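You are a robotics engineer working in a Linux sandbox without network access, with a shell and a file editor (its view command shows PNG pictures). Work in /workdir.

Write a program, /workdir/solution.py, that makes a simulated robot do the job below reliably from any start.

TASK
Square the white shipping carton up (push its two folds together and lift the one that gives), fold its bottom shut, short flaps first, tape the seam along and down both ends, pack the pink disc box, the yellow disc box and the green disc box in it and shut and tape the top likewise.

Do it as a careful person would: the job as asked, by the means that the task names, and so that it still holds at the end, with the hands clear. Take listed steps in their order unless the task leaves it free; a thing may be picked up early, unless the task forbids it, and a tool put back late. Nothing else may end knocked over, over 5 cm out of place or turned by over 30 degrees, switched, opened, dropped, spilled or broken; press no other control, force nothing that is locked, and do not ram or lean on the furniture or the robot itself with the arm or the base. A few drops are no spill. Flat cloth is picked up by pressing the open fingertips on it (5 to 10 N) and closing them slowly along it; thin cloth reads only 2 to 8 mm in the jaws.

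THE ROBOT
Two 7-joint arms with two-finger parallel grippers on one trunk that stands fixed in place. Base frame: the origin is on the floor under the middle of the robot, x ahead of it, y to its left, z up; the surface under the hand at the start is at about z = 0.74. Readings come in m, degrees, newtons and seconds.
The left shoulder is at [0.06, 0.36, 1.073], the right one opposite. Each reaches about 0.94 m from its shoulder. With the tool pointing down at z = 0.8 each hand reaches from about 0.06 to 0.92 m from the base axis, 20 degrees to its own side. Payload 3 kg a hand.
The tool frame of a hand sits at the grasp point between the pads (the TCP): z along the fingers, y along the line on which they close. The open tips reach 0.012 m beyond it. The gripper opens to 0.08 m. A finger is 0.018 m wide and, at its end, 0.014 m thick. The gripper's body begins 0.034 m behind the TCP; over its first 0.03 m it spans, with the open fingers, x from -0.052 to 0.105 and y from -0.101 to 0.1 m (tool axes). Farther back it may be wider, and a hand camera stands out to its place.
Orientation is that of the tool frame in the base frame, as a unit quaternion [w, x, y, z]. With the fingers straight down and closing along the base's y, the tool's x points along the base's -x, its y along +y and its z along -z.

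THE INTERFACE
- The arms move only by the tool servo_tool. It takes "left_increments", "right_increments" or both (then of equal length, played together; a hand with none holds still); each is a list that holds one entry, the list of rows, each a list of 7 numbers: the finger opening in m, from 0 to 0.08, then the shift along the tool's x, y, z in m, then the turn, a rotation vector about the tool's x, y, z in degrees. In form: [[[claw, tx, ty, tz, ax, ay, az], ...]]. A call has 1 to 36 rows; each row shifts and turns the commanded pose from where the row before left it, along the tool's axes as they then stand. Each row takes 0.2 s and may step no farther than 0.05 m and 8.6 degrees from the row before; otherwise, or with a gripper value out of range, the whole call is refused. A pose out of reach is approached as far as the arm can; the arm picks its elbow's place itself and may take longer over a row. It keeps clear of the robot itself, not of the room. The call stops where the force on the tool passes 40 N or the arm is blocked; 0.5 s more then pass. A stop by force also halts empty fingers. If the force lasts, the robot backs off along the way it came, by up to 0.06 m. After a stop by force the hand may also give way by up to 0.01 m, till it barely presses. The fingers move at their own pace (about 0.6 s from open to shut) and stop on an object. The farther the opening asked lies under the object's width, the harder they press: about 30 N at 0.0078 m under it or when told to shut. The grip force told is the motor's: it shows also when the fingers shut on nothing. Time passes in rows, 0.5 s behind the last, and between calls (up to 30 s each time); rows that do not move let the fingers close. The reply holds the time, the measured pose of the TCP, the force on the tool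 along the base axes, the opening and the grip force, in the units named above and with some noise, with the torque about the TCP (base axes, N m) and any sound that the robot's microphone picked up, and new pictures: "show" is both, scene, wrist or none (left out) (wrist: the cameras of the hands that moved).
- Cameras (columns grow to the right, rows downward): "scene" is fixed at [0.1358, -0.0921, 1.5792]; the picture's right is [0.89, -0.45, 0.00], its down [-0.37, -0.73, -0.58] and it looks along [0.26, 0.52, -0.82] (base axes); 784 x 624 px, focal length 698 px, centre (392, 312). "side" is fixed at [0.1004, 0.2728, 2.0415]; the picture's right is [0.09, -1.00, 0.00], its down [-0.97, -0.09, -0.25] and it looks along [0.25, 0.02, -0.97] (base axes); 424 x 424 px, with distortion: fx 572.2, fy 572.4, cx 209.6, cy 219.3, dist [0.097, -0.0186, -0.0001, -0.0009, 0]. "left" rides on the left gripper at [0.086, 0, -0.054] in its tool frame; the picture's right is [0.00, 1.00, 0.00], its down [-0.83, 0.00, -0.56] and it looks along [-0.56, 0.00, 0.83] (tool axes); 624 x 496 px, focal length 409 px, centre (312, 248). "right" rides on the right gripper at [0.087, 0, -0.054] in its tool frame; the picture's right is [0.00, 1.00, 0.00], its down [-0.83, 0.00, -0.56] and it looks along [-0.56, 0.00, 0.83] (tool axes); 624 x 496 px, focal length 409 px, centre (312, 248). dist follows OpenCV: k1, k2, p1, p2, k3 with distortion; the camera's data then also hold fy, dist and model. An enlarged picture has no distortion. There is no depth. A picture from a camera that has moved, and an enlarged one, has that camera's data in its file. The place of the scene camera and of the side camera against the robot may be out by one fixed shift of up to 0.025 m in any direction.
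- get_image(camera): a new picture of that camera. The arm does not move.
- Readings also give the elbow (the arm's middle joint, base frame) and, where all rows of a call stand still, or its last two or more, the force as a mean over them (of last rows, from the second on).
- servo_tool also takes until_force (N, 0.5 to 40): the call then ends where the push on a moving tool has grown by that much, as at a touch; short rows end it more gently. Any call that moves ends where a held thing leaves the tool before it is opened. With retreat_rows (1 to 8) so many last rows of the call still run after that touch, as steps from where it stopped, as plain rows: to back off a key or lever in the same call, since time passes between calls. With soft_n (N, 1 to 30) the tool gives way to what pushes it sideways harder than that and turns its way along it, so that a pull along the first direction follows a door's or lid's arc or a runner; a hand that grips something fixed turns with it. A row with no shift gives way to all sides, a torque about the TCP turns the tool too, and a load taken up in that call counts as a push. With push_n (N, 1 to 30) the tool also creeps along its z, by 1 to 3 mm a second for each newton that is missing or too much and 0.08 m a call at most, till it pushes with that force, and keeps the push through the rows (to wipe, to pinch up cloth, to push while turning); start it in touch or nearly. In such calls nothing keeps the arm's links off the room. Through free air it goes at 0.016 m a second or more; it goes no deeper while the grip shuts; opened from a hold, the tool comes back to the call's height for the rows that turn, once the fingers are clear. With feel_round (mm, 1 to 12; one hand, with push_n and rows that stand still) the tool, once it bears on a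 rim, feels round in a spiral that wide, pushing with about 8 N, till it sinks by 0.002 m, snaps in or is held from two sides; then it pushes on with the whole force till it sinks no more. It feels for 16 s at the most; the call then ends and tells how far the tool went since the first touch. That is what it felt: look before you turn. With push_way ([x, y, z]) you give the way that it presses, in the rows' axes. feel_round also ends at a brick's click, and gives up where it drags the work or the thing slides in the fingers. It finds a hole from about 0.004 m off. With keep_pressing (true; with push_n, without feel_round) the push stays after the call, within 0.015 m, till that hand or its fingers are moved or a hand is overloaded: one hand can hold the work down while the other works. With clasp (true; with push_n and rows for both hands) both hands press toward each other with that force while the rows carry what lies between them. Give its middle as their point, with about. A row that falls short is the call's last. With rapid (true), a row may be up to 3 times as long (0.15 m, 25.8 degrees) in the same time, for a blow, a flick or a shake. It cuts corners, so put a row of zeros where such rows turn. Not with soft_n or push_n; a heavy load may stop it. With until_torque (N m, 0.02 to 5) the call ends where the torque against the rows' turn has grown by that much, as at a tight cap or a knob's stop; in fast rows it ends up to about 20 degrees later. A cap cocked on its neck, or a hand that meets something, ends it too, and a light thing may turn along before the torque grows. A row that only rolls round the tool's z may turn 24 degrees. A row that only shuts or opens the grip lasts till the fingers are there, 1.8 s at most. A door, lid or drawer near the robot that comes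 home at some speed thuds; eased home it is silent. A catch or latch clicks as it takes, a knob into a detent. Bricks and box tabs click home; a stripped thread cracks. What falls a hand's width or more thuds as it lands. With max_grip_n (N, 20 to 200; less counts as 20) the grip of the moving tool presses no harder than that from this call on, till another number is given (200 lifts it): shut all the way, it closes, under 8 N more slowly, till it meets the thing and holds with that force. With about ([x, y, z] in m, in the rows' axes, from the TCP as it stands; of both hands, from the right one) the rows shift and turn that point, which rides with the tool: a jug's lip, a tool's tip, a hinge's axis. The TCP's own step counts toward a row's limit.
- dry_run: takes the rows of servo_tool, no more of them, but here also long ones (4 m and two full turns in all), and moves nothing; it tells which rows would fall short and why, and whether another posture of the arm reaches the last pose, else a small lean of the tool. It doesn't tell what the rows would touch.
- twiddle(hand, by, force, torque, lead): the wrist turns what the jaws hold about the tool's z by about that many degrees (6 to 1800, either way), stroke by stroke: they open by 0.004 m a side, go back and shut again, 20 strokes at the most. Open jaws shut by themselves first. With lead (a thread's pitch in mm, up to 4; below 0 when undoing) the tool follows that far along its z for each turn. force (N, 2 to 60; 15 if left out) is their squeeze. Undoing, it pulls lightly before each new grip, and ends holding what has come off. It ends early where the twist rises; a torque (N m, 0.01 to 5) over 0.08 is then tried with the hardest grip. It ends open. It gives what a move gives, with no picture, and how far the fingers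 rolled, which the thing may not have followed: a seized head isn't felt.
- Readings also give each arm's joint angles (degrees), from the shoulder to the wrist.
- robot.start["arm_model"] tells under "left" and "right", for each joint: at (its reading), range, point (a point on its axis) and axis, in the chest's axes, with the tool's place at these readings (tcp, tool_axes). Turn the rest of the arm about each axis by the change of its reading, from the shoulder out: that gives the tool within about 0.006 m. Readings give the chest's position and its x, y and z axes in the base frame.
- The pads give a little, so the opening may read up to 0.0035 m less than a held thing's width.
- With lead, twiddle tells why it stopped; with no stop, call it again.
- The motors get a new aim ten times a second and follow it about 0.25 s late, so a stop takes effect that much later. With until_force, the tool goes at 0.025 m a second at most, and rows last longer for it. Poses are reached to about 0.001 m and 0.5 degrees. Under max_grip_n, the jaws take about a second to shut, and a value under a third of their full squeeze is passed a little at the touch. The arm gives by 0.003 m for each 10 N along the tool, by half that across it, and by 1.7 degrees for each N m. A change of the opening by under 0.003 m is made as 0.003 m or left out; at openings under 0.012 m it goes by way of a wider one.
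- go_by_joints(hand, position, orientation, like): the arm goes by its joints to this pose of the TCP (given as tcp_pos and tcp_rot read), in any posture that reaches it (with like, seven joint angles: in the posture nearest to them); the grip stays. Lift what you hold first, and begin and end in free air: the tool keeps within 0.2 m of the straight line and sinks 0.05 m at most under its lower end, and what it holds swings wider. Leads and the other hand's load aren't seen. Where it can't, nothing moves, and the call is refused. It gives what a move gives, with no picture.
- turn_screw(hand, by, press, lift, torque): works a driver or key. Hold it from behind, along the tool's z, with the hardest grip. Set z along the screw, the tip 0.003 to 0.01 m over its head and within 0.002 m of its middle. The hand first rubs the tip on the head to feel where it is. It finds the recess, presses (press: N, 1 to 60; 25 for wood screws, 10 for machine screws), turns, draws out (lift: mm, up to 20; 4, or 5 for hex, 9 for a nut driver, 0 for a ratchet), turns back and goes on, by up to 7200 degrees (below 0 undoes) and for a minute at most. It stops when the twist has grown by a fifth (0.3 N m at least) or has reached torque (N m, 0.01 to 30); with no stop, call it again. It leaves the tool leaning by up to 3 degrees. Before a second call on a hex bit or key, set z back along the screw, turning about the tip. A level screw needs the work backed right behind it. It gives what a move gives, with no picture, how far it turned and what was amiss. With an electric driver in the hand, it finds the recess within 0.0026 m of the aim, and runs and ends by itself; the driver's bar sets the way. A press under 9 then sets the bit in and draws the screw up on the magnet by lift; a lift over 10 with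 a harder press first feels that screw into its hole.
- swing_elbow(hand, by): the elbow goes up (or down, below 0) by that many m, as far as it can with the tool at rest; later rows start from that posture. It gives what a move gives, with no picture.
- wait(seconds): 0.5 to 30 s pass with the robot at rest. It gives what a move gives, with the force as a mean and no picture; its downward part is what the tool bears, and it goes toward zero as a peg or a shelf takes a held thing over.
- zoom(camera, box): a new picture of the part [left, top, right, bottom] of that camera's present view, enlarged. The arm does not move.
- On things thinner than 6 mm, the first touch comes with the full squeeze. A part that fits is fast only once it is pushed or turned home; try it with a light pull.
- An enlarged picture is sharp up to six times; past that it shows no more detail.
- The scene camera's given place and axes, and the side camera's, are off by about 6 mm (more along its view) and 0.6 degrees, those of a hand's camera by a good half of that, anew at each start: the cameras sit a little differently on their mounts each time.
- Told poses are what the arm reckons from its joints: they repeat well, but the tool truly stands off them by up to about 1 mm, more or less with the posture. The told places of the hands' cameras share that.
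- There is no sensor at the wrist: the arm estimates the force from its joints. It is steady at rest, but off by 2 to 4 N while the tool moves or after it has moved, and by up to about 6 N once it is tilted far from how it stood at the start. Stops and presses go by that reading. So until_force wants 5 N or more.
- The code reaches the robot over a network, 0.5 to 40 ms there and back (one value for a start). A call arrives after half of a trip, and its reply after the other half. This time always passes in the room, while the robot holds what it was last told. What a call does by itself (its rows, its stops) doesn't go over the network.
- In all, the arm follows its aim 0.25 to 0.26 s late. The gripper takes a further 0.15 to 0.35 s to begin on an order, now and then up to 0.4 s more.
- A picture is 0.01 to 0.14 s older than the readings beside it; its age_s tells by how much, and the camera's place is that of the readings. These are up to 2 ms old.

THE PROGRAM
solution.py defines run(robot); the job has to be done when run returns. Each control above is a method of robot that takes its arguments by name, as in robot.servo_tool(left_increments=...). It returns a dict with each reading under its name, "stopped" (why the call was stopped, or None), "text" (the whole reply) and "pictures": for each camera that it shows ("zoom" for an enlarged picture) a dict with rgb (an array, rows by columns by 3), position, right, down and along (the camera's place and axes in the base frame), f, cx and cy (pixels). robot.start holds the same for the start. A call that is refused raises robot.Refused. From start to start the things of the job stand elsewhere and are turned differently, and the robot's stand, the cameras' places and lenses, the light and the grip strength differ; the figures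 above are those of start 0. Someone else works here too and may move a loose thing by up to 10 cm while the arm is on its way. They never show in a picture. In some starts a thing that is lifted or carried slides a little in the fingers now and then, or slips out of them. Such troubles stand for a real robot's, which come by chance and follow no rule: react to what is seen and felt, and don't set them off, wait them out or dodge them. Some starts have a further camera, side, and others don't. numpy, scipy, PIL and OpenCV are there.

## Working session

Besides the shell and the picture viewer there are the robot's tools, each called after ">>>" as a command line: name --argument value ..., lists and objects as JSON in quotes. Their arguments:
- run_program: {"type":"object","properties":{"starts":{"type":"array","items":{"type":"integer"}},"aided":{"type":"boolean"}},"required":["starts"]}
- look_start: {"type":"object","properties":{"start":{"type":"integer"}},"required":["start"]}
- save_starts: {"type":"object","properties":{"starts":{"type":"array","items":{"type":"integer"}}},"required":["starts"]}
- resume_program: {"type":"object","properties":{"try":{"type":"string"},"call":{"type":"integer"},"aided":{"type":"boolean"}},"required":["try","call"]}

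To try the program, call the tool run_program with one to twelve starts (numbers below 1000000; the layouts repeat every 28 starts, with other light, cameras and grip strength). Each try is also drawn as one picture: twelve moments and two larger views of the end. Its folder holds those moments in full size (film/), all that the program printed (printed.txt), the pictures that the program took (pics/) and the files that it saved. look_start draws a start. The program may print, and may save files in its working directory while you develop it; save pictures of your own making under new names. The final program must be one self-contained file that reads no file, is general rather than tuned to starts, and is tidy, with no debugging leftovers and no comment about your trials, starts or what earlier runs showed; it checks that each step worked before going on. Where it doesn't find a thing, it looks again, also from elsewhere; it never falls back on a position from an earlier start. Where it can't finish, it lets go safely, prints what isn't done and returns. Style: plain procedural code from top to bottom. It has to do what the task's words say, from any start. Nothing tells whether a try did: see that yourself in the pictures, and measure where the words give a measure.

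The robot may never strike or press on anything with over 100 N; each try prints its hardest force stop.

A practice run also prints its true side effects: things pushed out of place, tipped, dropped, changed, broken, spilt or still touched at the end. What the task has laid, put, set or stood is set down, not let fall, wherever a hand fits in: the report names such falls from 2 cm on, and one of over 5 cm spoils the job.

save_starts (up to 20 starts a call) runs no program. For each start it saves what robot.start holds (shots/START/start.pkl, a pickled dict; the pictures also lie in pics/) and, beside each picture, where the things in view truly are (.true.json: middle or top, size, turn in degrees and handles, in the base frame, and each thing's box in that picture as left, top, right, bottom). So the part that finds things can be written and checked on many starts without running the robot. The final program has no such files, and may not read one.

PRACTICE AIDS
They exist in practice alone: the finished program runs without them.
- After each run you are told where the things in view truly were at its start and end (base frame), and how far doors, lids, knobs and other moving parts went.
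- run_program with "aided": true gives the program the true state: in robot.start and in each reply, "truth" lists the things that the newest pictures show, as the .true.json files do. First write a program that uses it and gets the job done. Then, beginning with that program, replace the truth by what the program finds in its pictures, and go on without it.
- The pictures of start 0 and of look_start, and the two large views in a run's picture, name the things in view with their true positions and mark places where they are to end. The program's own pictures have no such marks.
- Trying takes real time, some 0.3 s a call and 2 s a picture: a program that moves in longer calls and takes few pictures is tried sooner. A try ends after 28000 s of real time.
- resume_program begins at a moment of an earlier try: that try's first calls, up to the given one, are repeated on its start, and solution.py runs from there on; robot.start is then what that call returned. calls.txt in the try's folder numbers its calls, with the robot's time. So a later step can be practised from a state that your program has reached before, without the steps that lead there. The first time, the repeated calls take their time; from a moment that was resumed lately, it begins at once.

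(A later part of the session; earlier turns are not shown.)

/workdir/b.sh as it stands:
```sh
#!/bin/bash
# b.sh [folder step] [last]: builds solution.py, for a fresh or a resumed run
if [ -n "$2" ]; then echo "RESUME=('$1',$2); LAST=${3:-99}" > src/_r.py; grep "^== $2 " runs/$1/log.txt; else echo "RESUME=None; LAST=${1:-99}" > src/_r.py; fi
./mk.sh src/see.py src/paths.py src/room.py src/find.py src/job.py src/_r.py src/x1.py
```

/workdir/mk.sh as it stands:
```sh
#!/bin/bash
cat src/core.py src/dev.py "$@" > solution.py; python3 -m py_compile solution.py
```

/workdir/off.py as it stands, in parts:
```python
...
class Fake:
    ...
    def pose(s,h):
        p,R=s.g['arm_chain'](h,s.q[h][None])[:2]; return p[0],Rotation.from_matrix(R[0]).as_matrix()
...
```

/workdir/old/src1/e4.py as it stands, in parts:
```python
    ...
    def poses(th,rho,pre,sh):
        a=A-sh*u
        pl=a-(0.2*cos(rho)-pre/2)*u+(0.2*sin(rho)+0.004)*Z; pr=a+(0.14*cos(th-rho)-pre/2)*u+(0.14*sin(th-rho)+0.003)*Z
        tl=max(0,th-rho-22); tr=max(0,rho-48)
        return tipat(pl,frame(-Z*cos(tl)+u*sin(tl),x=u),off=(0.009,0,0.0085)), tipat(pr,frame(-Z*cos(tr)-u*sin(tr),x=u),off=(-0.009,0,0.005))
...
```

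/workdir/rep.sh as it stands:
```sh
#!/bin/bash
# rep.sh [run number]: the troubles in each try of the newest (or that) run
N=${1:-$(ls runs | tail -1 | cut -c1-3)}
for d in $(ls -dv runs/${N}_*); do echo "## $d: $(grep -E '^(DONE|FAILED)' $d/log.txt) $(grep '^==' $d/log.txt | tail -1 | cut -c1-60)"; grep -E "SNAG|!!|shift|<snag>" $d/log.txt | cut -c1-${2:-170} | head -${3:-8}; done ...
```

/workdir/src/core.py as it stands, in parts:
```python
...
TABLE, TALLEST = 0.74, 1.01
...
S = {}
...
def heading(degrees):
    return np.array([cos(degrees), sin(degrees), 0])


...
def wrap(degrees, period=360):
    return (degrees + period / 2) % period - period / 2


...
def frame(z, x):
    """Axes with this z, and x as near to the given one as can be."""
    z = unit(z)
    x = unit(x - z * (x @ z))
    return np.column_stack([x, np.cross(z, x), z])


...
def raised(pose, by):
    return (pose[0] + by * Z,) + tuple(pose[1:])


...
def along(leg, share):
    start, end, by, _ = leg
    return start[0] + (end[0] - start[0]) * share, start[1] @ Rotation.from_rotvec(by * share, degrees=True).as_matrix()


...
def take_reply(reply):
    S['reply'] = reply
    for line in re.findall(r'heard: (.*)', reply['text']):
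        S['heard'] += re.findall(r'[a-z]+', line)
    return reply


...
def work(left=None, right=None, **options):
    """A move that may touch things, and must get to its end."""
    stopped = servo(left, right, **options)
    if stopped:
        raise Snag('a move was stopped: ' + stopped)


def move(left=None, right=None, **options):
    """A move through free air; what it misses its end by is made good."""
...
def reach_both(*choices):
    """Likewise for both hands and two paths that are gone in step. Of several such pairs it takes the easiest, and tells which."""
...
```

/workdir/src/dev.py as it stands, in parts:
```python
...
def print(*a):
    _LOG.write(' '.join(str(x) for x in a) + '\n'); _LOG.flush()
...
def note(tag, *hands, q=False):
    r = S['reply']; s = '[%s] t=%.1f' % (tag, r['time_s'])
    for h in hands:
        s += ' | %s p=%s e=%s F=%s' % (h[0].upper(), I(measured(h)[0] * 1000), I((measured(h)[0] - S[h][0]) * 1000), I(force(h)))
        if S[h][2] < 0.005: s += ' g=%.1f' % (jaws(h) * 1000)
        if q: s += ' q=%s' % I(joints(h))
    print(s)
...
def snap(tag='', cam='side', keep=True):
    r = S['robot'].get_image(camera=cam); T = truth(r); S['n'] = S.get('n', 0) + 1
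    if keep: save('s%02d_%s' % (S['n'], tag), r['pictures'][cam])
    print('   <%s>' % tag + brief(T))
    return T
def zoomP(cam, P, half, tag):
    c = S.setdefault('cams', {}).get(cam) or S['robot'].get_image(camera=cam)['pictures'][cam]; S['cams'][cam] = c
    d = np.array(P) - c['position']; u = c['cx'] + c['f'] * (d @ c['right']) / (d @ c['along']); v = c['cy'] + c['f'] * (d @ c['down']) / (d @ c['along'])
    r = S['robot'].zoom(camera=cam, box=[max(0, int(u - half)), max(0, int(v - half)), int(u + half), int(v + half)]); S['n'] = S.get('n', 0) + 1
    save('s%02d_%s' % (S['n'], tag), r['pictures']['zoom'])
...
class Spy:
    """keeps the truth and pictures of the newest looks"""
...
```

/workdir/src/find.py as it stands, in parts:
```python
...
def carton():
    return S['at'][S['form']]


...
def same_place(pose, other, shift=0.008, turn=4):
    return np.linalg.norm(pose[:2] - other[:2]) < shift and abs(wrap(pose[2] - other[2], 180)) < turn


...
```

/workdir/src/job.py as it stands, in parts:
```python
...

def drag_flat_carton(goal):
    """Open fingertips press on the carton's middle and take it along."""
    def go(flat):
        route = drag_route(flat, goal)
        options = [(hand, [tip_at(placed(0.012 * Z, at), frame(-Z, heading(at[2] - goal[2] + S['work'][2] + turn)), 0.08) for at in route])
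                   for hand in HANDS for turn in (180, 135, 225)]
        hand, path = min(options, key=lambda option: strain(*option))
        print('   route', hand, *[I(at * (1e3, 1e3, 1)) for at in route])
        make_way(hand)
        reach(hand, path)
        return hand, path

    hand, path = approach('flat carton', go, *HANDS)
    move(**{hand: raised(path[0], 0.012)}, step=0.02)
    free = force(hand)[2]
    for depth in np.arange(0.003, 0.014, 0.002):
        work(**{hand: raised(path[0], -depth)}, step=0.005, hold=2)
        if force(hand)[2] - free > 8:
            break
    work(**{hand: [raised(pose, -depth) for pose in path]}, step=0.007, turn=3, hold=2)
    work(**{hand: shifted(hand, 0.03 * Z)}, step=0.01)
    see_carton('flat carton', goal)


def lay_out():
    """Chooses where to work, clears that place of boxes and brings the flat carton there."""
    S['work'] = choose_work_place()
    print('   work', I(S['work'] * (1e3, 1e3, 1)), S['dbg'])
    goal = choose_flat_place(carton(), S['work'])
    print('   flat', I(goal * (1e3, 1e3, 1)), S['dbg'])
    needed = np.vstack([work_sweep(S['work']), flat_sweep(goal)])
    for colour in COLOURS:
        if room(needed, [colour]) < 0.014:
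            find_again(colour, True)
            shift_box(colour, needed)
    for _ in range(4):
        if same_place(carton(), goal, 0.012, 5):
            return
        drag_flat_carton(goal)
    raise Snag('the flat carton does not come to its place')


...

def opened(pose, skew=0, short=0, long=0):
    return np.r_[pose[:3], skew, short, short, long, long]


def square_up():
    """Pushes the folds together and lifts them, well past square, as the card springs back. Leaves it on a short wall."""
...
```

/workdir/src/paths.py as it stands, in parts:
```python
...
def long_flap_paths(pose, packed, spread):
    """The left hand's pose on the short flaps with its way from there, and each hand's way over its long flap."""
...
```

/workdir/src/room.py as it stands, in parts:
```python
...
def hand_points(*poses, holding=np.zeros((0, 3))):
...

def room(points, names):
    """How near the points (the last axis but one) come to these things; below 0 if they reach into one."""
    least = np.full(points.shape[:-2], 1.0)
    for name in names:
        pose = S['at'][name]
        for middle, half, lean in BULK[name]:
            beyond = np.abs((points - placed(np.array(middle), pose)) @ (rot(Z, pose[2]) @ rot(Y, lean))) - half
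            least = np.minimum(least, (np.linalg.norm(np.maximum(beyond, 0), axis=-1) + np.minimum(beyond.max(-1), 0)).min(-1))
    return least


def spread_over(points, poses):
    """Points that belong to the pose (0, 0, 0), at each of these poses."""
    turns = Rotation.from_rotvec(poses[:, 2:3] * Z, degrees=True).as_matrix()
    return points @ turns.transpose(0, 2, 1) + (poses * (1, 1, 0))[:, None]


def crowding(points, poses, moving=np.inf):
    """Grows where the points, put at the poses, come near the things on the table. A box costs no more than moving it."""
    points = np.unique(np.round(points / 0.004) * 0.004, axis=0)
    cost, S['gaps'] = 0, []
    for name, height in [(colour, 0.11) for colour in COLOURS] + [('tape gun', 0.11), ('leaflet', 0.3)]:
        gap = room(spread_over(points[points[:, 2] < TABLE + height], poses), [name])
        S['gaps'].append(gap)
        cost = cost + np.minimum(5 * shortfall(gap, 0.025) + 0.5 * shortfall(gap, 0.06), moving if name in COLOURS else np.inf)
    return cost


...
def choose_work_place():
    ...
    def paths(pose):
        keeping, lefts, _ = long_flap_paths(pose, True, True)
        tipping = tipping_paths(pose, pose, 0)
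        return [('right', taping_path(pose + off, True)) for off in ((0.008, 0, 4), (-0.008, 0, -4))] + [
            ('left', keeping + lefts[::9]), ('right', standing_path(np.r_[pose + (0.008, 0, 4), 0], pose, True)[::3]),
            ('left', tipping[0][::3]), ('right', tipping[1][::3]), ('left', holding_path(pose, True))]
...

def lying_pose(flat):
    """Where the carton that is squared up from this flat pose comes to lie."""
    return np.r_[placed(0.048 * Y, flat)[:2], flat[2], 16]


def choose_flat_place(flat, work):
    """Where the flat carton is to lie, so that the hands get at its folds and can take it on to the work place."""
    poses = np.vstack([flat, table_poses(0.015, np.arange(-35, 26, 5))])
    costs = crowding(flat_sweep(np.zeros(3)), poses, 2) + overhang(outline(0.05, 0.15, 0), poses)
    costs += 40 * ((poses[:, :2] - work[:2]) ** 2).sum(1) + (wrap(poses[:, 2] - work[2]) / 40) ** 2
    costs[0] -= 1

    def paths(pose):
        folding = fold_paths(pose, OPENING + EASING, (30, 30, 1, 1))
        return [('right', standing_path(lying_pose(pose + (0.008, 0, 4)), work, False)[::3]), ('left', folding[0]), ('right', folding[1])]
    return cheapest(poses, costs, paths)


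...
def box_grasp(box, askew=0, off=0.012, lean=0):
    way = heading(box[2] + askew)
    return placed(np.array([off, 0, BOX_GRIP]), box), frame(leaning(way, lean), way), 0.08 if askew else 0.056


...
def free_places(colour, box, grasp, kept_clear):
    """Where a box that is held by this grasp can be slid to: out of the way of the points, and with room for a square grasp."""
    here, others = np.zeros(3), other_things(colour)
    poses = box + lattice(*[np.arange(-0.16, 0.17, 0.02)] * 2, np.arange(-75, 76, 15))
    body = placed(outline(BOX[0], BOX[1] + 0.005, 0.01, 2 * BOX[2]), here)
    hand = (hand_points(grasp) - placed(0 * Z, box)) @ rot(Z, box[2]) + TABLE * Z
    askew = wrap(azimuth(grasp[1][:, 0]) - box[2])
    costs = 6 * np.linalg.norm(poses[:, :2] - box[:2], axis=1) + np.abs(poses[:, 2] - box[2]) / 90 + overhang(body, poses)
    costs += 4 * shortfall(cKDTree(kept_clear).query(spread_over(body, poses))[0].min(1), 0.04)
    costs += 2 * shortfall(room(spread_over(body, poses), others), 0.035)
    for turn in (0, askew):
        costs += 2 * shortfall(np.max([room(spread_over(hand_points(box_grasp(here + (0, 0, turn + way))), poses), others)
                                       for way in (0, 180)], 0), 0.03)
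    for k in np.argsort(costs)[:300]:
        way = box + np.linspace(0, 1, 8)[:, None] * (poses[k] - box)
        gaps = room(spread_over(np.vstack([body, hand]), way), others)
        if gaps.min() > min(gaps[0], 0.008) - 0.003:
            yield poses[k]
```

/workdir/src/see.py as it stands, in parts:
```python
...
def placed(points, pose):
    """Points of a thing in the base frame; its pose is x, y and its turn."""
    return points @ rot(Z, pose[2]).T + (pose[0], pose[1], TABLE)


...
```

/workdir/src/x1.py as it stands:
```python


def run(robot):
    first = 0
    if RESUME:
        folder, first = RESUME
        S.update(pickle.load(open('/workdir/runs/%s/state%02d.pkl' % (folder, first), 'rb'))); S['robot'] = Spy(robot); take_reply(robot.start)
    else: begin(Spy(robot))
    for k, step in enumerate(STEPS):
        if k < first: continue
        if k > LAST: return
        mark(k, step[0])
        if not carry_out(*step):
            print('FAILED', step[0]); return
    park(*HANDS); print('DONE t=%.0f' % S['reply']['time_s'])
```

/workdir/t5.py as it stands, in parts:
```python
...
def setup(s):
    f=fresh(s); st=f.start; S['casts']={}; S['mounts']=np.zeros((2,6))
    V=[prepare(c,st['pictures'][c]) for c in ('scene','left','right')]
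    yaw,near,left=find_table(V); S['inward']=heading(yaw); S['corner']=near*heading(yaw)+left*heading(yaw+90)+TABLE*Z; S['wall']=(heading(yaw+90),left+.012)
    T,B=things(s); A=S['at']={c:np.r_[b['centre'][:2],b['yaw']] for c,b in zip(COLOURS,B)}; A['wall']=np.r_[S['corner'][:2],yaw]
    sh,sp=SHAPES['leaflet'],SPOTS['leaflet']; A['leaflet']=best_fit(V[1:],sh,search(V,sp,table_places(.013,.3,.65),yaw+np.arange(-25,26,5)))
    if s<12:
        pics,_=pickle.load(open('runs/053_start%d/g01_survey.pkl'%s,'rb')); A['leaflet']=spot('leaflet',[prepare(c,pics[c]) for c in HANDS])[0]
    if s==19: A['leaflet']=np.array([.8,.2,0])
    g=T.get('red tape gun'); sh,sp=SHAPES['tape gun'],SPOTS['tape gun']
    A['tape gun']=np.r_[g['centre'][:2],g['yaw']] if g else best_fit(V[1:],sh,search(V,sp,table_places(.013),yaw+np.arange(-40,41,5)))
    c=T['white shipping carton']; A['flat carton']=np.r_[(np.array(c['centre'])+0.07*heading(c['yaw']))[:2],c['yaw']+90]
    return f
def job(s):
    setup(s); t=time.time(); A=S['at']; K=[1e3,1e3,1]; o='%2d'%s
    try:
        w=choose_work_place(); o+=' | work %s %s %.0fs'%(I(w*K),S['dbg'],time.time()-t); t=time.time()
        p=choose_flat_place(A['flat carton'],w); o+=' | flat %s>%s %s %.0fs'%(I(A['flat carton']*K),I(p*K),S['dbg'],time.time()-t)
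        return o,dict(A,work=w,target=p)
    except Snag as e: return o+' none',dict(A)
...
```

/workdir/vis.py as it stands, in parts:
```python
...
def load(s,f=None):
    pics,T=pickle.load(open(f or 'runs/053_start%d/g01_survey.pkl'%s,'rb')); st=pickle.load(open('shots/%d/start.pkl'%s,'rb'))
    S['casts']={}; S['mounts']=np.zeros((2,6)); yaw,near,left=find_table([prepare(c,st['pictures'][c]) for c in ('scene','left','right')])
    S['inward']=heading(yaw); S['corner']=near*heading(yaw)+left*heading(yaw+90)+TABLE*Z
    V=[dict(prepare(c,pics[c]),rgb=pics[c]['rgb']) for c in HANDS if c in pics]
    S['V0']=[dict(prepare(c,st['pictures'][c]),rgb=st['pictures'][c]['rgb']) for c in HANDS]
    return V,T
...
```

>>> run_program --starts '[6,17]' --aided true

```text
start 6: the program did not end by itself; ended at 5 s after 5 calls; force stops 0; side effects: none; picture: runs/059_start6/film.png
truly, at the start (base frame, m): white shipping carton middle [0.515, 0.251, 0.741], turned -8.0 degrees; disc box middle [0.685, 0.446, 0.778], turned -130.0 degrees; white shipping carton inside top [0.509, 0.206, 0.813], turned -8.0 degrees; disc box middle [0.575, 0.428, 0.778], turned -130.0 degrees; disc box middle [0.475, 0.501, 0.778], turned -166.0 degrees; white shipping carton left top flap middle [0.497, 0.336, 0.747], turned to 0.0 degrees (shut 90.0, open 0.0); white shipping carton left wall middle [0.485, 0.255, 0.747], turned to 2.0 degrees (shut 90.0, open 0.0); white shipping carton front top flap middle [0.527, 0.335, 0.742], turned to 0.0 degrees (shut 90.0, open 0.0); white shipping carton left bottom flap middle [0.473, 0.174, 0.747], turned to 0.0 degrees (shut 90.0, open 0.0); white shipping carton front bottom flap middle [0.503, 0.166, 0.741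], turned to 0.0 degrees (shut 90.0, open 0.0); red tape gun middle [0.626, -0.115, 0.769], turned 23.0 degrees; white shipping carton back bottom flap middle [0.641, 0.146, 0.75], turned to 0.0 degrees (shut 90.0, open 0.0); white shipping carton right bottom flap middle [0.671, 0.145, 0.744], turned to -0.0 degrees (shut 90.0, open 0.0); white shipping carton back wall middle [0.653, 0.231, 0.75], turned to 178.0 degrees (shut 90.0, open 0.0); white shipping carton right wall middle [0.683, 0.226, 0.744], turned to 2.0 degrees (shut 90.0, open 0.0); white shipping carton back top flap middle [0.666, 0.315, 0.75], turned to 0.0 degrees (shut 90.0, open 0.0)
truly, at the end (base frame, m): white shipping carton middle [0.515, 0.251, 0.741], turned -8.0 degrees; disc box middle [0.685, 0.446, 0.778], turned -130.0 degrees; white shipping carton inside top [0.509, 0.206, 0.813], turned -8.0 degrees; disc box middle [0.575, 0.428, 0.778], turned -130.0 degrees; disc box middle [0.475, 0.501, 0.778], turned -166.0 degrees
truly, parts that move: white shipping carton left top flap turns from 90 (shut) to 0 (open) degrees: 0 at the start, 0 to 0 on the way, 0 at the end; white shipping carton left wall turns from 90 (shut) to 0 (open) degrees: 2 at the start, 2 to 2 on the way, 2 at the end; white shipping carton front top flap turns from 90 (shut) to 0 (open) degrees: 0 at the start, 0 to 0 on the way, 0 at the end; white shipping carton left bottom flap turns from 90 (shut) to 0 (open) degrees: 0 at the start, 0 to 0 on the way, 0 at the end; white shipping carton front bottom flap turns from 90 (shut) to 0 (open) degrees: 0 at the start, 0 to 0 on the way, 0 at the end; white shipping carton back bottom flap turns from 90 (shut) to 0 (open) degrees: 0 at the start, 0 to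 0 on the way, 0 at the end; white shipping carton right bottom flap turns from 90 (shut) to 0 (open) degrees: -0 at the start, -0 to -0 on the way, -0 at the end; white shipping carton back wall turns from 90 (shut) to 0 (open) degrees: 178 at the start, 178 to 178 on the way, 178 at the end

start 17: the program crashed; ended at 237 s after 85 calls; force stops 0; side effects: none; picture: runs/059_start17/film.png
truly, at the start (base frame, m): white shipping carton middle [0.548, 0.256, 0.741], turned -78.0 degrees; disc box middle [0.474, 0.536, 0.778], turned 153.0 degrees; white shipping carton inside top [0.505, 0.246, 0.813], turned -78.0 degrees; disc box middle [0.683, 0.506, 0.778], turned 26.0 degrees; disc box middle [0.577, 0.438, 0.778], turned 83.0 degrees; white shipping carton back bottom flap middle [0.494, 0.101, 0.75], turned to 0.0 degrees (shut 90.0, open 0.0); white shipping carton right bottom flap middle [0.503, 0.072, 0.744], turned to -0.0 degrees (shut 90.0, open 0.0); white shipping carton back wall middle [0.577, 0.119, 0.75], turned to 178.0 degrees (shut 90.0, open 0.0); white shipping carton right wall middle [0.583, 0.089, 0.744], turned to 2.0 degrees (shut 90.0, open 0.0); white shipping carton front bottom flap middle [0.465, 0.238, 0.741], turned to 0.0 degrees (shut 90.0, open 0.0); white shipping carton left bottom flap middle [0.462, 0.268, 0.747], turned to 0.0 degrees (shut 90.0, open 0.0); white shipping carton back top flap middle [0.661, 0.136, 0.75], turned to 0.0 degrees (shut 90.0, open 0.0); white shipping carton right top flap middle [0.664, 0.106, 0.744], turned to -0.0 degrees (shut 90.0, open 0.0); white shipping carton left wall middle [0.542, 0.285, 0.747], turned to 2.0 degrees (shut 90.0, open 0.0);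 red tape gun middle [0.573, -0.141, 0.769], turned -6.0 degrees; white shipping carton front top flap middle [0.632, 0.273, 0.741], turned to 0.0 degrees (shut 90.0, open 0.0)
truly, at the end (base frame, m): white shipping carton middle [0.579, 0.229, 0.838], turned -120.0 degrees; disc box middle [0.474, 0.536, 0.778], turned 153.0 degrees; white shipping carton inside top [0.506, 0.192, 0.86], turned -120.0 degrees; disc box middle [0.683, 0.506, 0.778], turned 26.0 degrees; disc box middle [0.577, 0.438, 0.778], turned 83.0 degrees; white shipping carton left bottom flap middle [0.487, 0.234, 0.935], turned to 0.0 degrees (shut 90.0, open 0.0); white shipping carton left wall middle [0.559, 0.194, 0.935], turned to 72.2 degrees (shut 90.0, open 0.0); white shipping carton left top flap middle [0.63, 0.153, 0.935], turned to 0.0 degrees (shut 90.0, open 0.0); white shipping carton front bottom flap middle [0.504, 0.271, 0.838], turned to 0.1 degrees (shut 90.0, open 0.0); white shipping carton back bottom flap middle [0.434, 0.147, 0.839], turned to 0.0 degrees (shut 90.0, open 0.0); white shipping carton back wall middle [0.508, 0.105, 0.839], turned to 107.8 degrees (shut 90.0, open 0.0); white shipping carton back top flap middle [0.582, 0.063, 0.839], turned to 0.0 degrees (shut 90.0, open 0.0); white shipping carton front top flap middle [0.653, 0.187, 0.838], turned to 0.1 degrees (shut 90.0, open 0.0)
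truly, parts that move: white shipping carton back bottom flap turns from 90 (shut) to 0 (open) degrees: 0 at the start, 0 to 0 on the way, 0 at the end; white shipping carton right bottom flap turns from 90 (shut) to 0 (open) degrees: -0 at the start, -0 to -0 on the way, 0 at the end; white shipping carton back wall turns from 90 (shut) to 0 (open) degrees: 178 at the start, 49.5 to 178 on the way, 107.8 at the end; white shipping carton right wall turns from 90 (shut) to 0 (open) degrees: 2 at the start, 2 to 130.5 on the way, 72.2 at the end; white shipping carton front bottom flap turns from 90 (shut) to 0 (open) degrees: 0 at the start, 0 to 0.1 on the way, 0.1 at the end; white shipping carton left bottom flap turns from 90 (shut) to 0 (open) degrees: 0 at the start, 0 to 0 on the way, 0 at the end; white shipping carton back top flap turns from 90 (shut) to 0 (open) degrees: 0 at the start, 0 to 0 on the way, 0 at the end; white shipping carton right top flap turns from 90 (shut) to 0 (open) degrees: -0 at the start, -0 to -0 on the way, -0 at the end
ine 1724, in carry_out
    if check is None or check(*arguments):
                        ~~~~~^^^^^^^^^^^^
  File "solution.py", line 1437, in is_squared
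    return see_carton('lying sleeve', lying_pose(carton()))
  File "solution.py", line 1254, in see_carton
    before, (S['form'], views) = S['form'], find((form, guess), (S['form'], carton()))
                                            ~~~~^^^^^^^^^^^^^^^^^^^^^^^^^^^^^^^^^^^^^^
  File "solution.py", line 1211, in find
    name, pose, _, share = max(((name,) + spot(name, guess, views) for name, guess in guesses), key=lambda fit: fit[2])
                           ~~~^^^^^^^^^^^^^^^^^^^^^^^^^^^^^^^^^^^^^^^^^^^^^^^^^^^^^^^^^^^^^^^^^^^^^^^^^^^^^^^^^^^^^^^^^
  File "solution.py", line 1211, in <genexpr>
    name, pose, _, share = max(((name,) + spot(name, guess, views) for name, guess in guesses), key=lambda fit: fit[2])
                                          ~~~~^^^^^^^^^^^^^^^^^^^^
  File "solution.py", line 824, in spot
    pose = best_fit(views, shape, poses + [guess] * (guess is not None))
  File "solution.py", line 776, in best_fit
    pose = best(poses)
  File "solution.py", line 774, in best
    return max((refine(views, shape, at) for at in tries), key=lambda at: agreement(views, shape, at))
  File "solution.py", line 774, in <genexpr>
    return max((refine(views, shape, at) for at in tries), key=lambda at: agreement(views, shape, at))
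                ~~~~~~^^^^^^^^^^^^^^^^^^
  File "solution.py", line 733, in refine
    return pull_onto_edges(np.array(pose, float), spread, np.r_[[np.nan] * 3, pose[3:]],
                           lambda at: [(view, faces) for faces in [faces_at(shape, at)] for view in views], reaches)
  File "solution.py", line 715, in pull_onto_edges
    matches = [match_edges(view, faces, mark, reach) for (view, faces), mark in zip(sights(state), marks)]
               ~~~~~~~~~~~^^^^^^^^^^^^^^^^^^^^^^^^^^
  File "solution.py", line 678, in match_edges
    points, sides = mark_points(faces, marks)
                    ~~~~~~~~~~~^^^^^^^^^^^^^^
  File "solution.py", line 671, in mark_points
    corners = np.vstack([corners for _, corners in faces])
    return _nx.concatenate(arrs, 0, dtype=dtype, casting=casting)
           ~~~~~~~~~~~~~~~^^^^^^^^^^^^^^^^^^^^^^^^^^^^^^^^^^^^^^^
ValueError: need at least one array to concatenate
```

```bash
cd /workdir; ./rep.sh
```

```text
## runs/059_start6:  == 1 bring the flat carton within reach t=5 call=5 g=1 cpu=7
## runs/059_start17:  == 2 square the carton up t=134 call=67 g=9 cpu=57
SNAG Trouble while trying to bring the flat carton within reach: the flat carton does not come to its place.
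   <snag>
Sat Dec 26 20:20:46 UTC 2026
```

```bash
cd /workdir; tail -n +8 runs/059_start17/log.txt | cut -c1-170; cat runs/059_start6/printed.txt | tail -3; free -m
```

```text
  see flatcart 562,185,12 q0.63 err -1,-2,0
== 1 bring the flat carton within reach t=5 call=5 g=1 cpu=7
   work 591,79,-6 0.6+1.3 n=20 gaps 175,117,43,25,45 0.1,1.1,0.0,0.0,0.0,0.0,0.0
   flat 519,124,-30 0.9+2.2 n=29 gaps 151,135,46,22,88 0.0,0.6,1.6
   route left 562,185,12 540,180,-9 540,180,-30 519,124,-30
  again flatcart 562,185,12 q0.60 
  see flatcart 528,126,353 q0.61 
     truth 
   route left 528,126,353 524,150,353 524,150,330 519,124,330
  again flatcart 528,124,353 q0.60 
  see flatcart 518,124,343 q0.61 
     truth 
   route left 518,124,343 519,174,343 519,174,330 519,124,330
  again flatcart 518,123,343 q0.60 
  see flatcart 518,125,337 q0.61 
     truth 
   route left 518,125,337 468,174,333 468,174,330 519,124,330
  again flatcart 518,124,337 q0.60 
  see flatcart 519,124,330 q0.61 
     truth 
SNAG Trouble while trying to bring the flat carton within reach: the flat carton does not come to its place.
   <snag>
[snag] t=127.3 | L p=503,238,1201 e=-1,0,0 F=0,-1,0 q=-28,-25,36,120,16,80,-59 | R p=204,19,1204 e=0,-1,-1 F=-1,0,1 q=28,-45,37,135,10,69,48
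   work 591,79,-6 0.6+1.3 n=20 gaps 175,117,43,25,45 0.1,1.1,0.0,0.0,0.0,0.0,0.0
   flat 519,124,330 -0.0+2.2 n=6 gaps 151,135,47,22,89 0.0,0.6,1.6
== 2 square the carton up t=134 call=67 g=9 cpu=57
  again flatcart 519,123,330 q0.62 
               total        used        free      shared  buff/cache   available
Mem:            3984         350        3641          13         212        3634
Swap:              0           0           0
```

```bash
cd /workdir; python3 - <<'E'
s=open('src/room.py').read()
a=s.index('def room('); b=s.index('def spread_over')
s=s.replace('''    points = np.unique(np.round(points / 0.004) * 0.004, axis=0)
''','''    points = points[np.unique(np.round(points / 0.008), axis=0, return_index=True)[1]]
''')
s=s.replace('''        gap = room(spread_over(points[points[:, 2] < TABLE + height], poses), [name])
''','''        gap = room_at(points[points[:, 2] < TABLE + height], poses, [name])
''')
s=s.replace('''def crowding(''','''def room_at(points, poses, names):
    return np.concatenate([room(spread_over(points, poses[k:k + 100]), names) for k in range(0, len(poses), 100)])


def crowding(''')
s=s.replace("room(spread_over(body, poses), others)","room_at(body, poses, others)")
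s=s.replace("""np.max([room(spread_over(hand_points(box_grasp(here + (0, 0, turn + way))), poses), others)
                                       for way in (0, 180)], 0)""","""np.max([room_at(hand_points(box_grasp(here + (0, 0, turn + way))), poses, others)
                                       for way in (0, 180)], 0)""")
s=s.replace("room(spread_over(np.vstack([body, hand]), way), others)","room_at(np.vstack([body, hand]), way, others)")
s=s.replace("return np.r_[placed(0.048 * Y, flat)[:2], flat[2], 16]","return opened(np.r_[placed(0.048 * Y, flat)[:2], flat[2]], 16)")
s=s.replace("def lying_pose(",'''def opened(pose, skew=0, short=0, long=0):
    return np.r_[pose[:3], skew, short, short, long, long]


def lying_pose(''')
s=s.replace("np.r_[pose + (0.008, 0, 4), 0]","opened(pose + (0.008, 0, 4))")
s=s.replace("(wrap(poses[:, 2] - work[2]) / 40) ** 2\n","(wrap(poses[:, 2] - work[2]) / 40) ** 2 + (wrap(poses[:, 2] - flat[2]) / 90) ** 2\n")
open('src/room.py','w').write(s)
s=open('src/job.py').read()
s=s.replace('''def opened(pose, skew=0, short=0, long=0):
    return np.r_[pose[:3], skew, short, short, long, long]


''','')
s=s.replace('''def drag_flat_carton(goal):
    """Open fingertips press on the carton's middle and take it along."""''','''def drag_flat_carton(goal, gain):
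    """Open fingertips press on the carton's middle and take it along. They turn farther than it is to turn, as it lags."""''')
s=s.replace('''frame(-Z, heading(at[2] - goal[2] + S['work'][2] + turn)), 0.08) for at in route])
                   for hand in HANDS for turn in (180, 135, 225)]''','''frame(-Z, heading(flat[2] + turn + gain * (at[2] - flat[2]))), 0.08)
                           for at in route]) for hand in HANDS for turn in (90, 270)]''')
s=s.replace('''    for _ in range(4):
        if same_place(carton(), goal, 0.012, 5):
            return
        drag_flat_carton(goal)
''','''    gain = 1.1
    for _ in range(6):
        if same_place(carton(), goal, 0.012, 5):
            return
        asked = wrap(goal[2] - carton()[2])
        drag_flat_carton(goal, gain)
        if abs(asked) > 8:
            gain = np.clip(gain / max(1 - wrap(goal[2] - carton()[2]) / asked, 0.1), 1, 2)
''')
open('src/job.py','w').write(s)
E
./b.sh; cat > t7.py <<'E'
import resource,sys; sys.argv=['x']
from t5 import *
for s in (6,11): print(job(s)[0])
print(resource.getrusage(resource.RUSAGE_SELF).ru_maxrss/1e3)
E
sed -i "s/SHAPES\['leaflet'\],SPOTS/SHAPES['leaflet'],SPOTS/; s/spot('leaflet',\[/spot('leaflet',None,[/; s#os.system.*#os.system('./b.sh')#" t5.py; python3 t7.py
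```

```text
 6 | work 511,136,7 0.1+1.0 n=13 gaps 147,50,67,48,39 0.1,0.5,0.0,0.2,0.1,0.0,0.2 6s | flat 584,241,82>454,144,1 1.2+2.3 n=12 gaps 120,34,93,31,157 0.0,0.6,1.6 7s
11 | work 578,97,2 0.5+0.6 n=18 gaps 120,53,54,23,50 0.1,0.3,0.0,0.1,0.0,0.0,0.0 8s | flat 583,142,-39>664,223,-4 3.4+2.4 n=22 gaps 117,43,-16,29,35 0.0,0.6,1.7 9s
166.088
```

>>> run_program --starts '[6,17]' --aided true

```text
start 6: the program ran to its end; ended at 496 s after 188 calls; force stops 1, the hardest at 40 N; side effects: none; picture: runs/060_start6/film.png
truly, at the start (base frame, m): white shipping carton middle [0.515, 0.251, 0.741], turned -8.0 degrees; disc box middle [0.685, 0.446, 0.778], turned -130.0 degrees; white shipping carton inside top [0.509, 0.206, 0.813], turned -8.0 degrees; disc box middle [0.575, 0.428, 0.778], turned -130.0 degrees; disc box middle [0.475, 0.501, 0.778], turned -166.0 degrees; white shipping carton left top flap middle [0.497, 0.336, 0.747], turned to 0.0 degrees (shut 90.0, open 0.0); white shipping carton left wall middle [0.485, 0.255, 0.747], turned to 2.0 degrees (shut 90.0, open 0.0); white shipping carton front top flap middle [0.527, 0.335, 0.742], turned to 0.0 degrees (shut 90.0, open 0.0); white shipping carton left bottom flap middle [0.473, 0.174, 0.747], turned to 0.0 degrees (shut 90.0, open 0.0); white shipping carton front bottom flap middle [0.503, 0.166, 0.741], turned to 0.0 degrees (shut 90.0, open 0.0); red tape gun middle [0.626, -0.115, 0.769], turned 23.0 degrees; white shipping carton back bottom flap middle [0.641, 0.146, 0.75], turned to 0.0 degrees (shut 90.0, open 0.0); white shipping carton right bottom flap middle [0.671, 0.145, 0.744], turned to -0.0 degrees (shut 90.0, open 0.0); white shipping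 carton back wall middle [0.653, 0.231, 0.75], turned to 178.0 degrees (shut 90.0, open 0.0); white shipping carton right wall middle [0.683, 0.226, 0.744], turned to 2.0 degrees (shut 90.0, open 0.0); white shipping carton back top flap middle [0.666, 0.315, 0.75], turned to 0.0 degrees (shut 90.0, open 0.0)
truly, at the end (base frame, m): white shipping carton middle [0.448, 0.339, 0.86], turned -169.0 degrees; disc box middle [0.685, 0.446, 0.778], turned -130.0 degrees; white shipping carton inside top [0.462, 0.269, 0.905], turned -169.0 degrees; disc box middle [0.575, 0.428, 0.778], turned -130.0 degrees; disc box middle [0.475, 0.501, 0.778], turned -166.0 degrees; white shipping carton back bottom flap middle [0.474, 0.201, 0.946], turned to 4.2 degrees (shut 90.0, open 0.0); white shipping carton front bottom flap middle [0.449, 0.335, 0.946], turned to 6.3 degrees (shut 90.0, open 0.0); white shipping carton right bottom flap middle [0.393, 0.255, 0.922], turned to 64.9 degrees (shut 90.0, open 0.0); white shipping carton left bottom flap middle [0.528, 0.283, 0.918], turned to 72.1 degrees (shut 90.0, open 0.0); white shipping carton right wall middle [0.362, 0.249, 0.86], turned to 89.0 degrees (shut 90.0, open 0.0); white shipping carton back wall middle [0.474, 0.198, 0.86], turned to 91.0 degrees (shut 90.0, open 0.0); white shipping carton left wall middle [0.561, 0.289, 0.86], turned to 89.0 degrees (shut 90.0, open 0.0); white shipping carton right top flap middle [0.362, 0.249, 0.778], turned to 0.8 degrees (shut 90.0, open 0.0); white shipping carton back top flap middle [0.474, 0.199, 0.775], turned to 0.9 degrees (shut 90.0, open 0.0); white shipping carton front top flap middle [0.449, 0.337, 0.775], turned to 4.0 degrees (shut 90.0, open 0.0)
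truly, parts that move: white shipping carton left top flap turns from 90 (shut) to 0 (open) degrees: 0 at the start, 0 to 0.2 on the way, 0.2 at the end; white shipping carton left wall turns from 90 (shut) to 0 (open) degrees: 2 at the start, 2 to 131.4 on the way, 89 at the end; white shipping carton front top flap turns from 90 (shut) to 0 (open) degrees: 0 at the start, 0 to 15.5 on the way, 4 at the end; white shipping carton left bottom flap turns from 90 (shut) to 0 (open) degrees: 0 at the start, 0 to 108.5 on the way, 72.1 at the end; white shipping carton front bottom flap turns from 90 (shut) to 0 (open) degrees: 0 at the start, -1.5 to 17.5 on the way, 6.3 at the end; white shipping carton back bottom flap turns from 90 (shut) to 0 (open) degrees: 0 at the start, -2.9 to 4.7 on the way, 4.2 at the end; white shipping carton right bottom flap turns from 90 (shut) to 0 (open) degrees: -0 at the start, -0 to 109.2 on the way, 64.9 at the end; white shipping carton back wall turns from 90 (shut) to 0 (open) degrees: 178 at the start, 48.6 to 178 on the way, 91 at the end

start 17: the program ran to its end; ended at 287 s after 132 calls; force stops 0; side effects: none; picture: runs/060_start17/film.png
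truly, at the start (base frame, m): white shipping carton middle [0.548, 0.256, 0.741], turned -78.0 degrees; disc box middle [0.474, 0.536, 0.778], turned 153.0 degrees; white shipping carton inside top [0.505, 0.246, 0.813], turned -78.0 degrees; disc box middle [0.683, 0.506, 0.778], turned 26.0 degrees; disc box middle [0.577, 0.438, 0.778], turned 83.0 degrees; white shipping carton back bottom flap middle [0.494, 0.101, 0.75], turned to 0.0 degrees (shut 90.0, open 0.0); white shipping carton right bottom flap middle [0.503, 0.072, 0.744], turned to -0.0 degrees (shut 90.0, open 0.0); white shipping carton back wall middle [0.577, 0.119, 0.75], turned to 178.0 degrees (shut 90.0, open 0.0); white shipping carton right wall middle [0.583, 0.089, 0.744], turned to 2.0 degrees (shut 90.0, open 0.0); white shipping carton front bottom flap middle [0.465, 0.238, 0.741], turned to 0.0 degrees (shut 90.0, open 0.0); white shipping carton left bottom flap middle [0.462, 0.268, 0.747], turned to 0.0 degrees (shut 90.0, open 0.0); white shipping carton back top flap middle [0.661, 0.136, 0.75], turned to 0.0 degrees (shut 90.0, open 0.0); white shipping carton right top flap middle [0.664, 0.106, 0.744], turned to -0.0 degrees (shut 90.0, open 0.0); white shipping carton left wall middle [0.542, 0.285, 0.747], turned to 2.0 degrees (shut 90.0, open 0.0); red tape gun middle [0.573, -0.141, 0.769], turned -6.0 degrees; white shipping carton front top flap middle [0.632, 0.273, 0.741], turned to 0.0 degrees (shut 90.0, open 0.0)
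truly, at the end (base frame, m): white shipping carton middle [0.606, 0.169, 0.86], turned 174.0 degrees; disc box middle [0.474, 0.536, 0.778], turned 153.0 degrees; white shipping carton inside top [0.599, 0.098, 0.905], turned 174.0 degrees; disc box middle [0.683, 0.506, 0.778], turned 26.0 degrees; disc box middle [0.577, 0.438, 0.778], turned 83.0 degrees; white shipping carton back bottom flap middle [0.584, 0.028, 0.946], turned to -0.0 degrees (shut 90.0, open 0.0); white shipping carton front bottom flap middle [0.606, 0.169, 0.946], turned to 0.1 degrees (shut 90.0, open 0.0); white shipping carton right bottom flap middle [0.494, 0.109, 0.942], turned to 0.0 degrees (shut 90.0, open 0.0); white shipping carton left bottom flap middle [0.696, 0.088, 0.942], turned to 0.0 degrees (shut 90.0, open 0.0); white shipping carton back wall middle [0.584, 0.028, 0.86], turned to 93.1 degrees (shut 90.0, open 0.0); white shipping carton right wall middle [0.494, 0.109, 0.86], turned to 86.9 degrees (shut 90.0, open 0.0); white shipping carton left wall middle [0.696, 0.088, 0.86], turned to 86.9 degrees (shut 90.0, open 0.0); white shipping carton back top flap middle [0.584, 0.028, 0.775], turned to 0.0 degrees (shut 90.0, open 0.0); white shipping carton front top flap middle [0.606, 0.169, 0.775], turned to 0.3 degrees (shut 90.0, open 0.0); white shipping carton right top flap middle [0.495, 0.109, 0.778], turned to 1.2 degrees (shut 90.0, open 0.0)
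truly, parts that move: white shipping carton back bottom flap turns from 90 (shut) to 0 (open) degrees: 0 at the start, -1.6 to 0.6 on the way, -0 at the end; white shipping carton right bottom flap turns from 90 (shut) to 0 (open) degrees: -0 at the start, -0 to -0 on the way, 0 at the end; white shipping carton back wall turns from 90 (shut) to 0 (open) degrees: 178 at the start, 49.1 to 178 on the way, 93.1 at the end; white shipping carton right wall turns from 90 (shut) to 0 (open) degrees: 2 at the start, 2 to 130.9 on the way, 86.9 at the end; white shipping carton front bottom flap turns from 90 (shut) to 0 (open) degrees: 0 at the start, 0 to 0.1 on the way, 0.1 at the end; white shipping carton left bottom flap turns from 90 (shut) to 0 (open) degrees: 0 at the start, 0 to 0 on the way, 0 at the end; white shipping carton back top flap turns from 90 (shut) to 0 (open) degrees: 0 at the start, 0 to 0 on the way, 0 at the end; white shipping carton right top flap turns from 90 (shut) to 0 (open) degrees: -0 at the start, -0 to 1.2 on the way, 1.2 at the end
```

```bash
cd /workdir; ./rep.sh
```

```text
## runs/060_start6: FAILED fold the long bottom flaps == 5 fold the long bottom flaps t=325 call=132 g=18 cpu=43
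     !! t=140.8 stopped in row 4 (left hand): the force on the tool passed its limit at 40 N (the readings are from after the stop); the commanded
SNAG Trouble while trying to square the carton up: a move was stopped: stopped in row 4 (left hand): the force on the tool passed its limit at 40 N (the readings are from
   <snag> rw=2
SNAG not done square the carton up
SNAG not done fold the long bottom flaps
SNAG not done fold the long bottom flaps
SNAG not done fold the long bottom flaps
## runs/060_start17: FAILED fold the short bottom flaps == 4 fold the short bottom flaps t=232 call=86 g=11 cpu=37
     !! t=222.4 right hand out of reach, approached as far as the arm can: row 3 (row 3: the arm is stretched; short by 0.01 m and 0.0 degrees)
     !! t=236.5 left hand out of reach, approached as far as the arm can: row 8 (row 8: the arm is stretched; short by 0.011 m and 2.0 degrees)
     !! t=237.4 left hand out of reach, approached as far as the arm can: row 1 (row 1: the arm is stretched; short by 0.01 m and 2.0 degrees)
     !! t=238.2 left hand out of reach, approached as far as the arm can: row 1 (row 1: the arm is stretched; short by 0.01 m and 2.0 degrees)
SNAG Trouble while trying to fold the short bottom flaps: the left hand does not reach its place.
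   <snag> rw=87 | C 606,169,860 yaw 174 tilt 90
     !! t=240.8 left hand out of reach, approached as far as the arm can: row 2 (row 2: the arm is stretched; short by 0.006 m and 0.0 degrees)
SNAG not done fold the short bottom flaps
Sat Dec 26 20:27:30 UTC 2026
```

```bash
cd /workdir; tail -n +9 runs/060_start6/log.txt | cut -c1-190; echo; tail -n +9 runs/060_start17/log.txt | cut -c1-190 | head -32
```

```text
== 1 bring the flat carton within reach t=5 call=5 g=1 cpu=7
   work 505,111,6 0.1+1.3 n=12 gaps 159,52,87,52,47 0.2,0.6,0.0,0.3,0.1,0.0,0.2
   flat 448,120,0 1.1+2.3 n=22 gaps 137,57,114,26,162 0.0,0.6,1.6
   route left 586,238,82 467,154,82 467,154,41 448,120,0
  again flatcart 587,237,82 q0.65 
  see flatcart 457,133,21 q0.65 err -1,-1,0
     truth  | C 433,200,741 yaw -69 tilt 0
   route left 457,133,21 453,126,21 453,126,10 448,120,0
  again flatcart 457,132,21 q0.65 
  see flatcart 454,127,10 q0.66 err 0,-1,0
     truth  | C 441,197,741 yaw -80 tilt 0
   route left 454,127,10 451,123,10 451,123,0 448,120,0
  again flatcart 453,126,10 q0.65 
  see flatcart 450,120,-9 q0.66 
     truth 
   route left 450,120,-9 449,120,-9 449,120,-5 448,120,0
  again flatcart 450,120,-10 q0.64 
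  see flatcart 448,120,0 q0.66 err -1,-1,0
     truth  | C 449,191,741 yaw -90 tilt 0
== 2 square the carton up t=124 call=64 g=9 cpu=34
  again flatcart 447,119,0 q0.62 
     !! t=140.8 stopped in row 4 (left hand): the force on the tool passed its limit at 40 N (the readings are from after the stop); the commanded
SNAG Trouble while trying to square the carton up: a move was stopped: stopped in row 4 (left hand): the force on the tool passed its limit at 40 N (the readings are from after the stop); th
   <snag> rw=2
[snag] t=140.8 | L p=447,310,753 e=0,0,0 F=0,-1,1 q=11,22,-2,154,6,4,93 | R p=449,-70,754 e=0,0,0 F=-2,2,1 q=34,28,2,137,-4,15,-50
  see flatcart 449,119,0 q0.65 err 0,-2,0
     truth  | C 449,191,741 yaw -90 tilt 0
SNAG not done square the carton up
  again flatcart 448,120,0 q0.63 
  see lyinslee 448,168,0,16,-4,0,5,0 q0.64 err 0,-1,0
     truth  lw=73 | C 448,241,838 yaw -90 tilt 73
== 3 stand it bottom up t=246 call=101 g=14 cpu=39
  again lyinslee 448,166,0,17,-3,0,0,0 q0.55 err 0,-3,0
  see stanslee 490,109,6,2,-1,0,-1,-2 q0.51 err 1,-3,0
     truth  rw=88 | C 485,184,860 yaw -174 tilt 90
== 4 fold the short bottom flaps t=280 call=118 g=16 cpu=41
  again stanslee 490,112,6,2,-2,0,0,0 q0.48 err 1,-1,0
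[shorts] t=295.1 | L p=542,125,913 e=2,0,1 F=2,1,5 g=0.0 | R p=441,94,913 e=0,1,1 F=-5,0,4 g=0.0
  see stanslee 492,109,10,-1,64,65,-3,0 q0.57 err 0,-3,0
     flaps -1,65,65,-3,0
     truth  rbf=65 lbf=65 rw=91 | C 478,182,860 yaw -170 tilt 90
== 5 fold the long bottom flaps t=325 call=132 g=18 cpu=43
  again stanslee 492,110,10,-1,63,64,-2,0 q0.57 err 0,-2,0
[longs] t=351.4 | L p=490,140,930 e=3,-1,7 F=-3,2,23 | R p=497,78,923 e=-1,0,-1 F=-3,0,-2
  see stanslee 481,162,10,1,65,65,2,5 q0.55 err 1,-2,0
     flaps 1,65,65,2,5
     truth  rbf=68 bbf=5 lbf=65 rw=89 | C 469,234,860 yaw -170 tilt 90
SNAG not done fold the long bottom flaps
  again stanslee 481,161,10,1,63,67,0,6 q0.54 err 0,-2,0
[longs] t=408.8 | L p=476,193,930 e=0,0,7 F=-4,2,22 | R p=486,130,922 e=-1,0,-2 F=-2,2,-2
  see stanslee 473,214,11,1,72,66,5,6 q0.54 err 1,-3,0
     flaps 1,72,66,5,6
     truth  fbf=6 rbf=65 bbf=4 lbf=72 rw=89 ftf=3 | C 460,287,860 yaw -169 tilt 90
SNAG not done fold the long bottom flaps
  again stanslee 472,215,11,1,70,64,4,5 q0.54 err 0,-2,0
[longs] t=465.9 | L p=468,246,929 e=1,1,6 F=-3,2,20 | R p=479,182,924 e=0,0,1 F=-2,2,-1
  see stanslee 461,268,11,1,72,66,7,4 q0.58 err 0,-1,0
     flaps 1,72,66,7,4
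     truth  bbf=4 fbf=6 rbf=65 lbf=72 rw=89 ftf=4 | C 448,339,860 yaw -169 tilt 90
SNAG not done fold the long bottom flaps
FAILED fold the long bottom flaps

== 1 bring the flat carton within reach t=5 call=5 g=1 cpu=7
   work 609,95,-6 0.8+1.2 n=17 gaps 174,100,43,27,26 0.1,0.9,0.0,0.0,0.0,0.0,0.0
   flat 519,137,-30 1.2+2.3 n=29 gaps 138,121,36,29,83 0.0,0.6,1.6
   route left 561,185,12 540,161,-9 540,161,-30 519,137,-30
  again flatcart 561,184,12 q0.62 
  see flatcart 526,148,351 q0.61 
     truth 
   route left 526,148,351 523,168,351 523,168,330 519,137,330
  again flatcart 528,146,351 q0.61 
  see flatcart 524,140,-22 q0.60 
     truth 
   route left 524,140,-22 521,164,-22 521,164,-30 519,137,-30
  again flatcart 526,139,-22 q0.62 
  see flatcart 522,139,327 q0.61 
     truth 
== 2 square the carton up t=108 call=48 g=7 cpu=33
  again flatcart 525,139,327 q0.63 
  see lyinslee 549,179,327,17,-3,0,3,-1 q0.59 err -1,-1,0
     truth  lw=72 | C 589,240,838 yaw -123 tilt 72
== 3 stand it bottom up t=193 call=66 g=9 cpu=35
   reach right rank 1.7 J 102,44,-41,72,-35,95,-89 -> 41,51,-21,57,28,96,-152 
  again lyinslee 553,176,327,18,-3,-1,0,0 q0.57 err 3,-4,0
     !! t=222.4 right hand out of reach, approached as far as the arm can: row 3 (row 3: the arm is stretched; short by 0.01 m and 0.0 degrees)
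  see stanslee 594,95,-6,3,0,0,-2,0 q0.45 err -1,-4,0
     truth  rw=87 | C 606,169,860 yaw 174 tilt 90
== 4 fold the short bottom flaps t=232 call=86 g=11 cpu=37
     !! t=236.5 left hand out of reach, approached as far as the arm can: row 8 (row 8: the arm is stretched; short by 0.011 m and 2.0 degrees)
     !! t=237.4 left hand out of reach, approached as far as the arm can: row 1 (row 1: the arm is stretched; short by 0.01 m and 2.0 degrees)
     !! t=238.2 left hand out of reach, approached as far as the arm can: row 1 (row 1: the arm is stretched; short by 0.01 m and 2.0 degrees)
SNAG Trouble while trying to fold the short bottom flaps: the left hand does not reach its place.
   <snag> rw=87 | C 606,169,860 yaw 174 tilt 90
[snag] t=238.2 | L p=722,98,1099 e=0,0,0 F=0,0,-1 g=0.0 q=19,55,3,28,2,111,-96 | R p=489,-42,1201 e=0,0,0 F=0,-1,1 q=35,-6,1,107,1,77,-12
```

```bash
cd /workdir; sed -n 64,76p runs/060_start6/calls.txt; cat > src/x2.py <<'E'
def restore(robot, folder, k):
    S.update(pickle.load(open('/workdir/runs/%s/state%02d.pkl' % (folder, k), 'rb'))); S['robot'] = Spy(robot); take_reply(robot.start)
def run(robot):
    restore(robot,'060_start6',5)
    pose=carton(); keeping, lefts, rights = long_flap_paths(pose, False, False)
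    reach_both((keeping[:1] + keeping + [lefts[0], lefts[-1]], rights[:1] + rights[-1:] * 5))
    move(raised(keeping[0], 0.056), rights[0], step=0.02); note('free','left','right')
    work(left=keeping[0], step=0.006, hold=2); note('keep','left','right'); S['watch']=('C',)
    P=placed(.2*Z,pose); zoomP('scene',P,110,'keep')
    for k,p in enumerate(rights[1:5]):
        work(right=p,step=0.005,hold=2); note('r%d'%k,'left','right'); snap('r',keep=False); zoomP('scene',P,110,'r')
E
./mk.sh src/see.py src/paths.py src/room.py src/find.py src/job.py src/x2.py
```

```text
64 123.8 s get_image
65 130.8 s go_by_joints
66 132.0 s servo_tool
67 134.3 s servo_tool
68 134.3 s get_image
69 134.3 s get_image
70 138.3 s servo_tool
71 139.2 s servo_tool
72 140.8 s servo_tool
73 140.8 s get_image
74 142.5 s servo_tool
75 144.2 s servo_tool
76 148.9 s servo_tool
```

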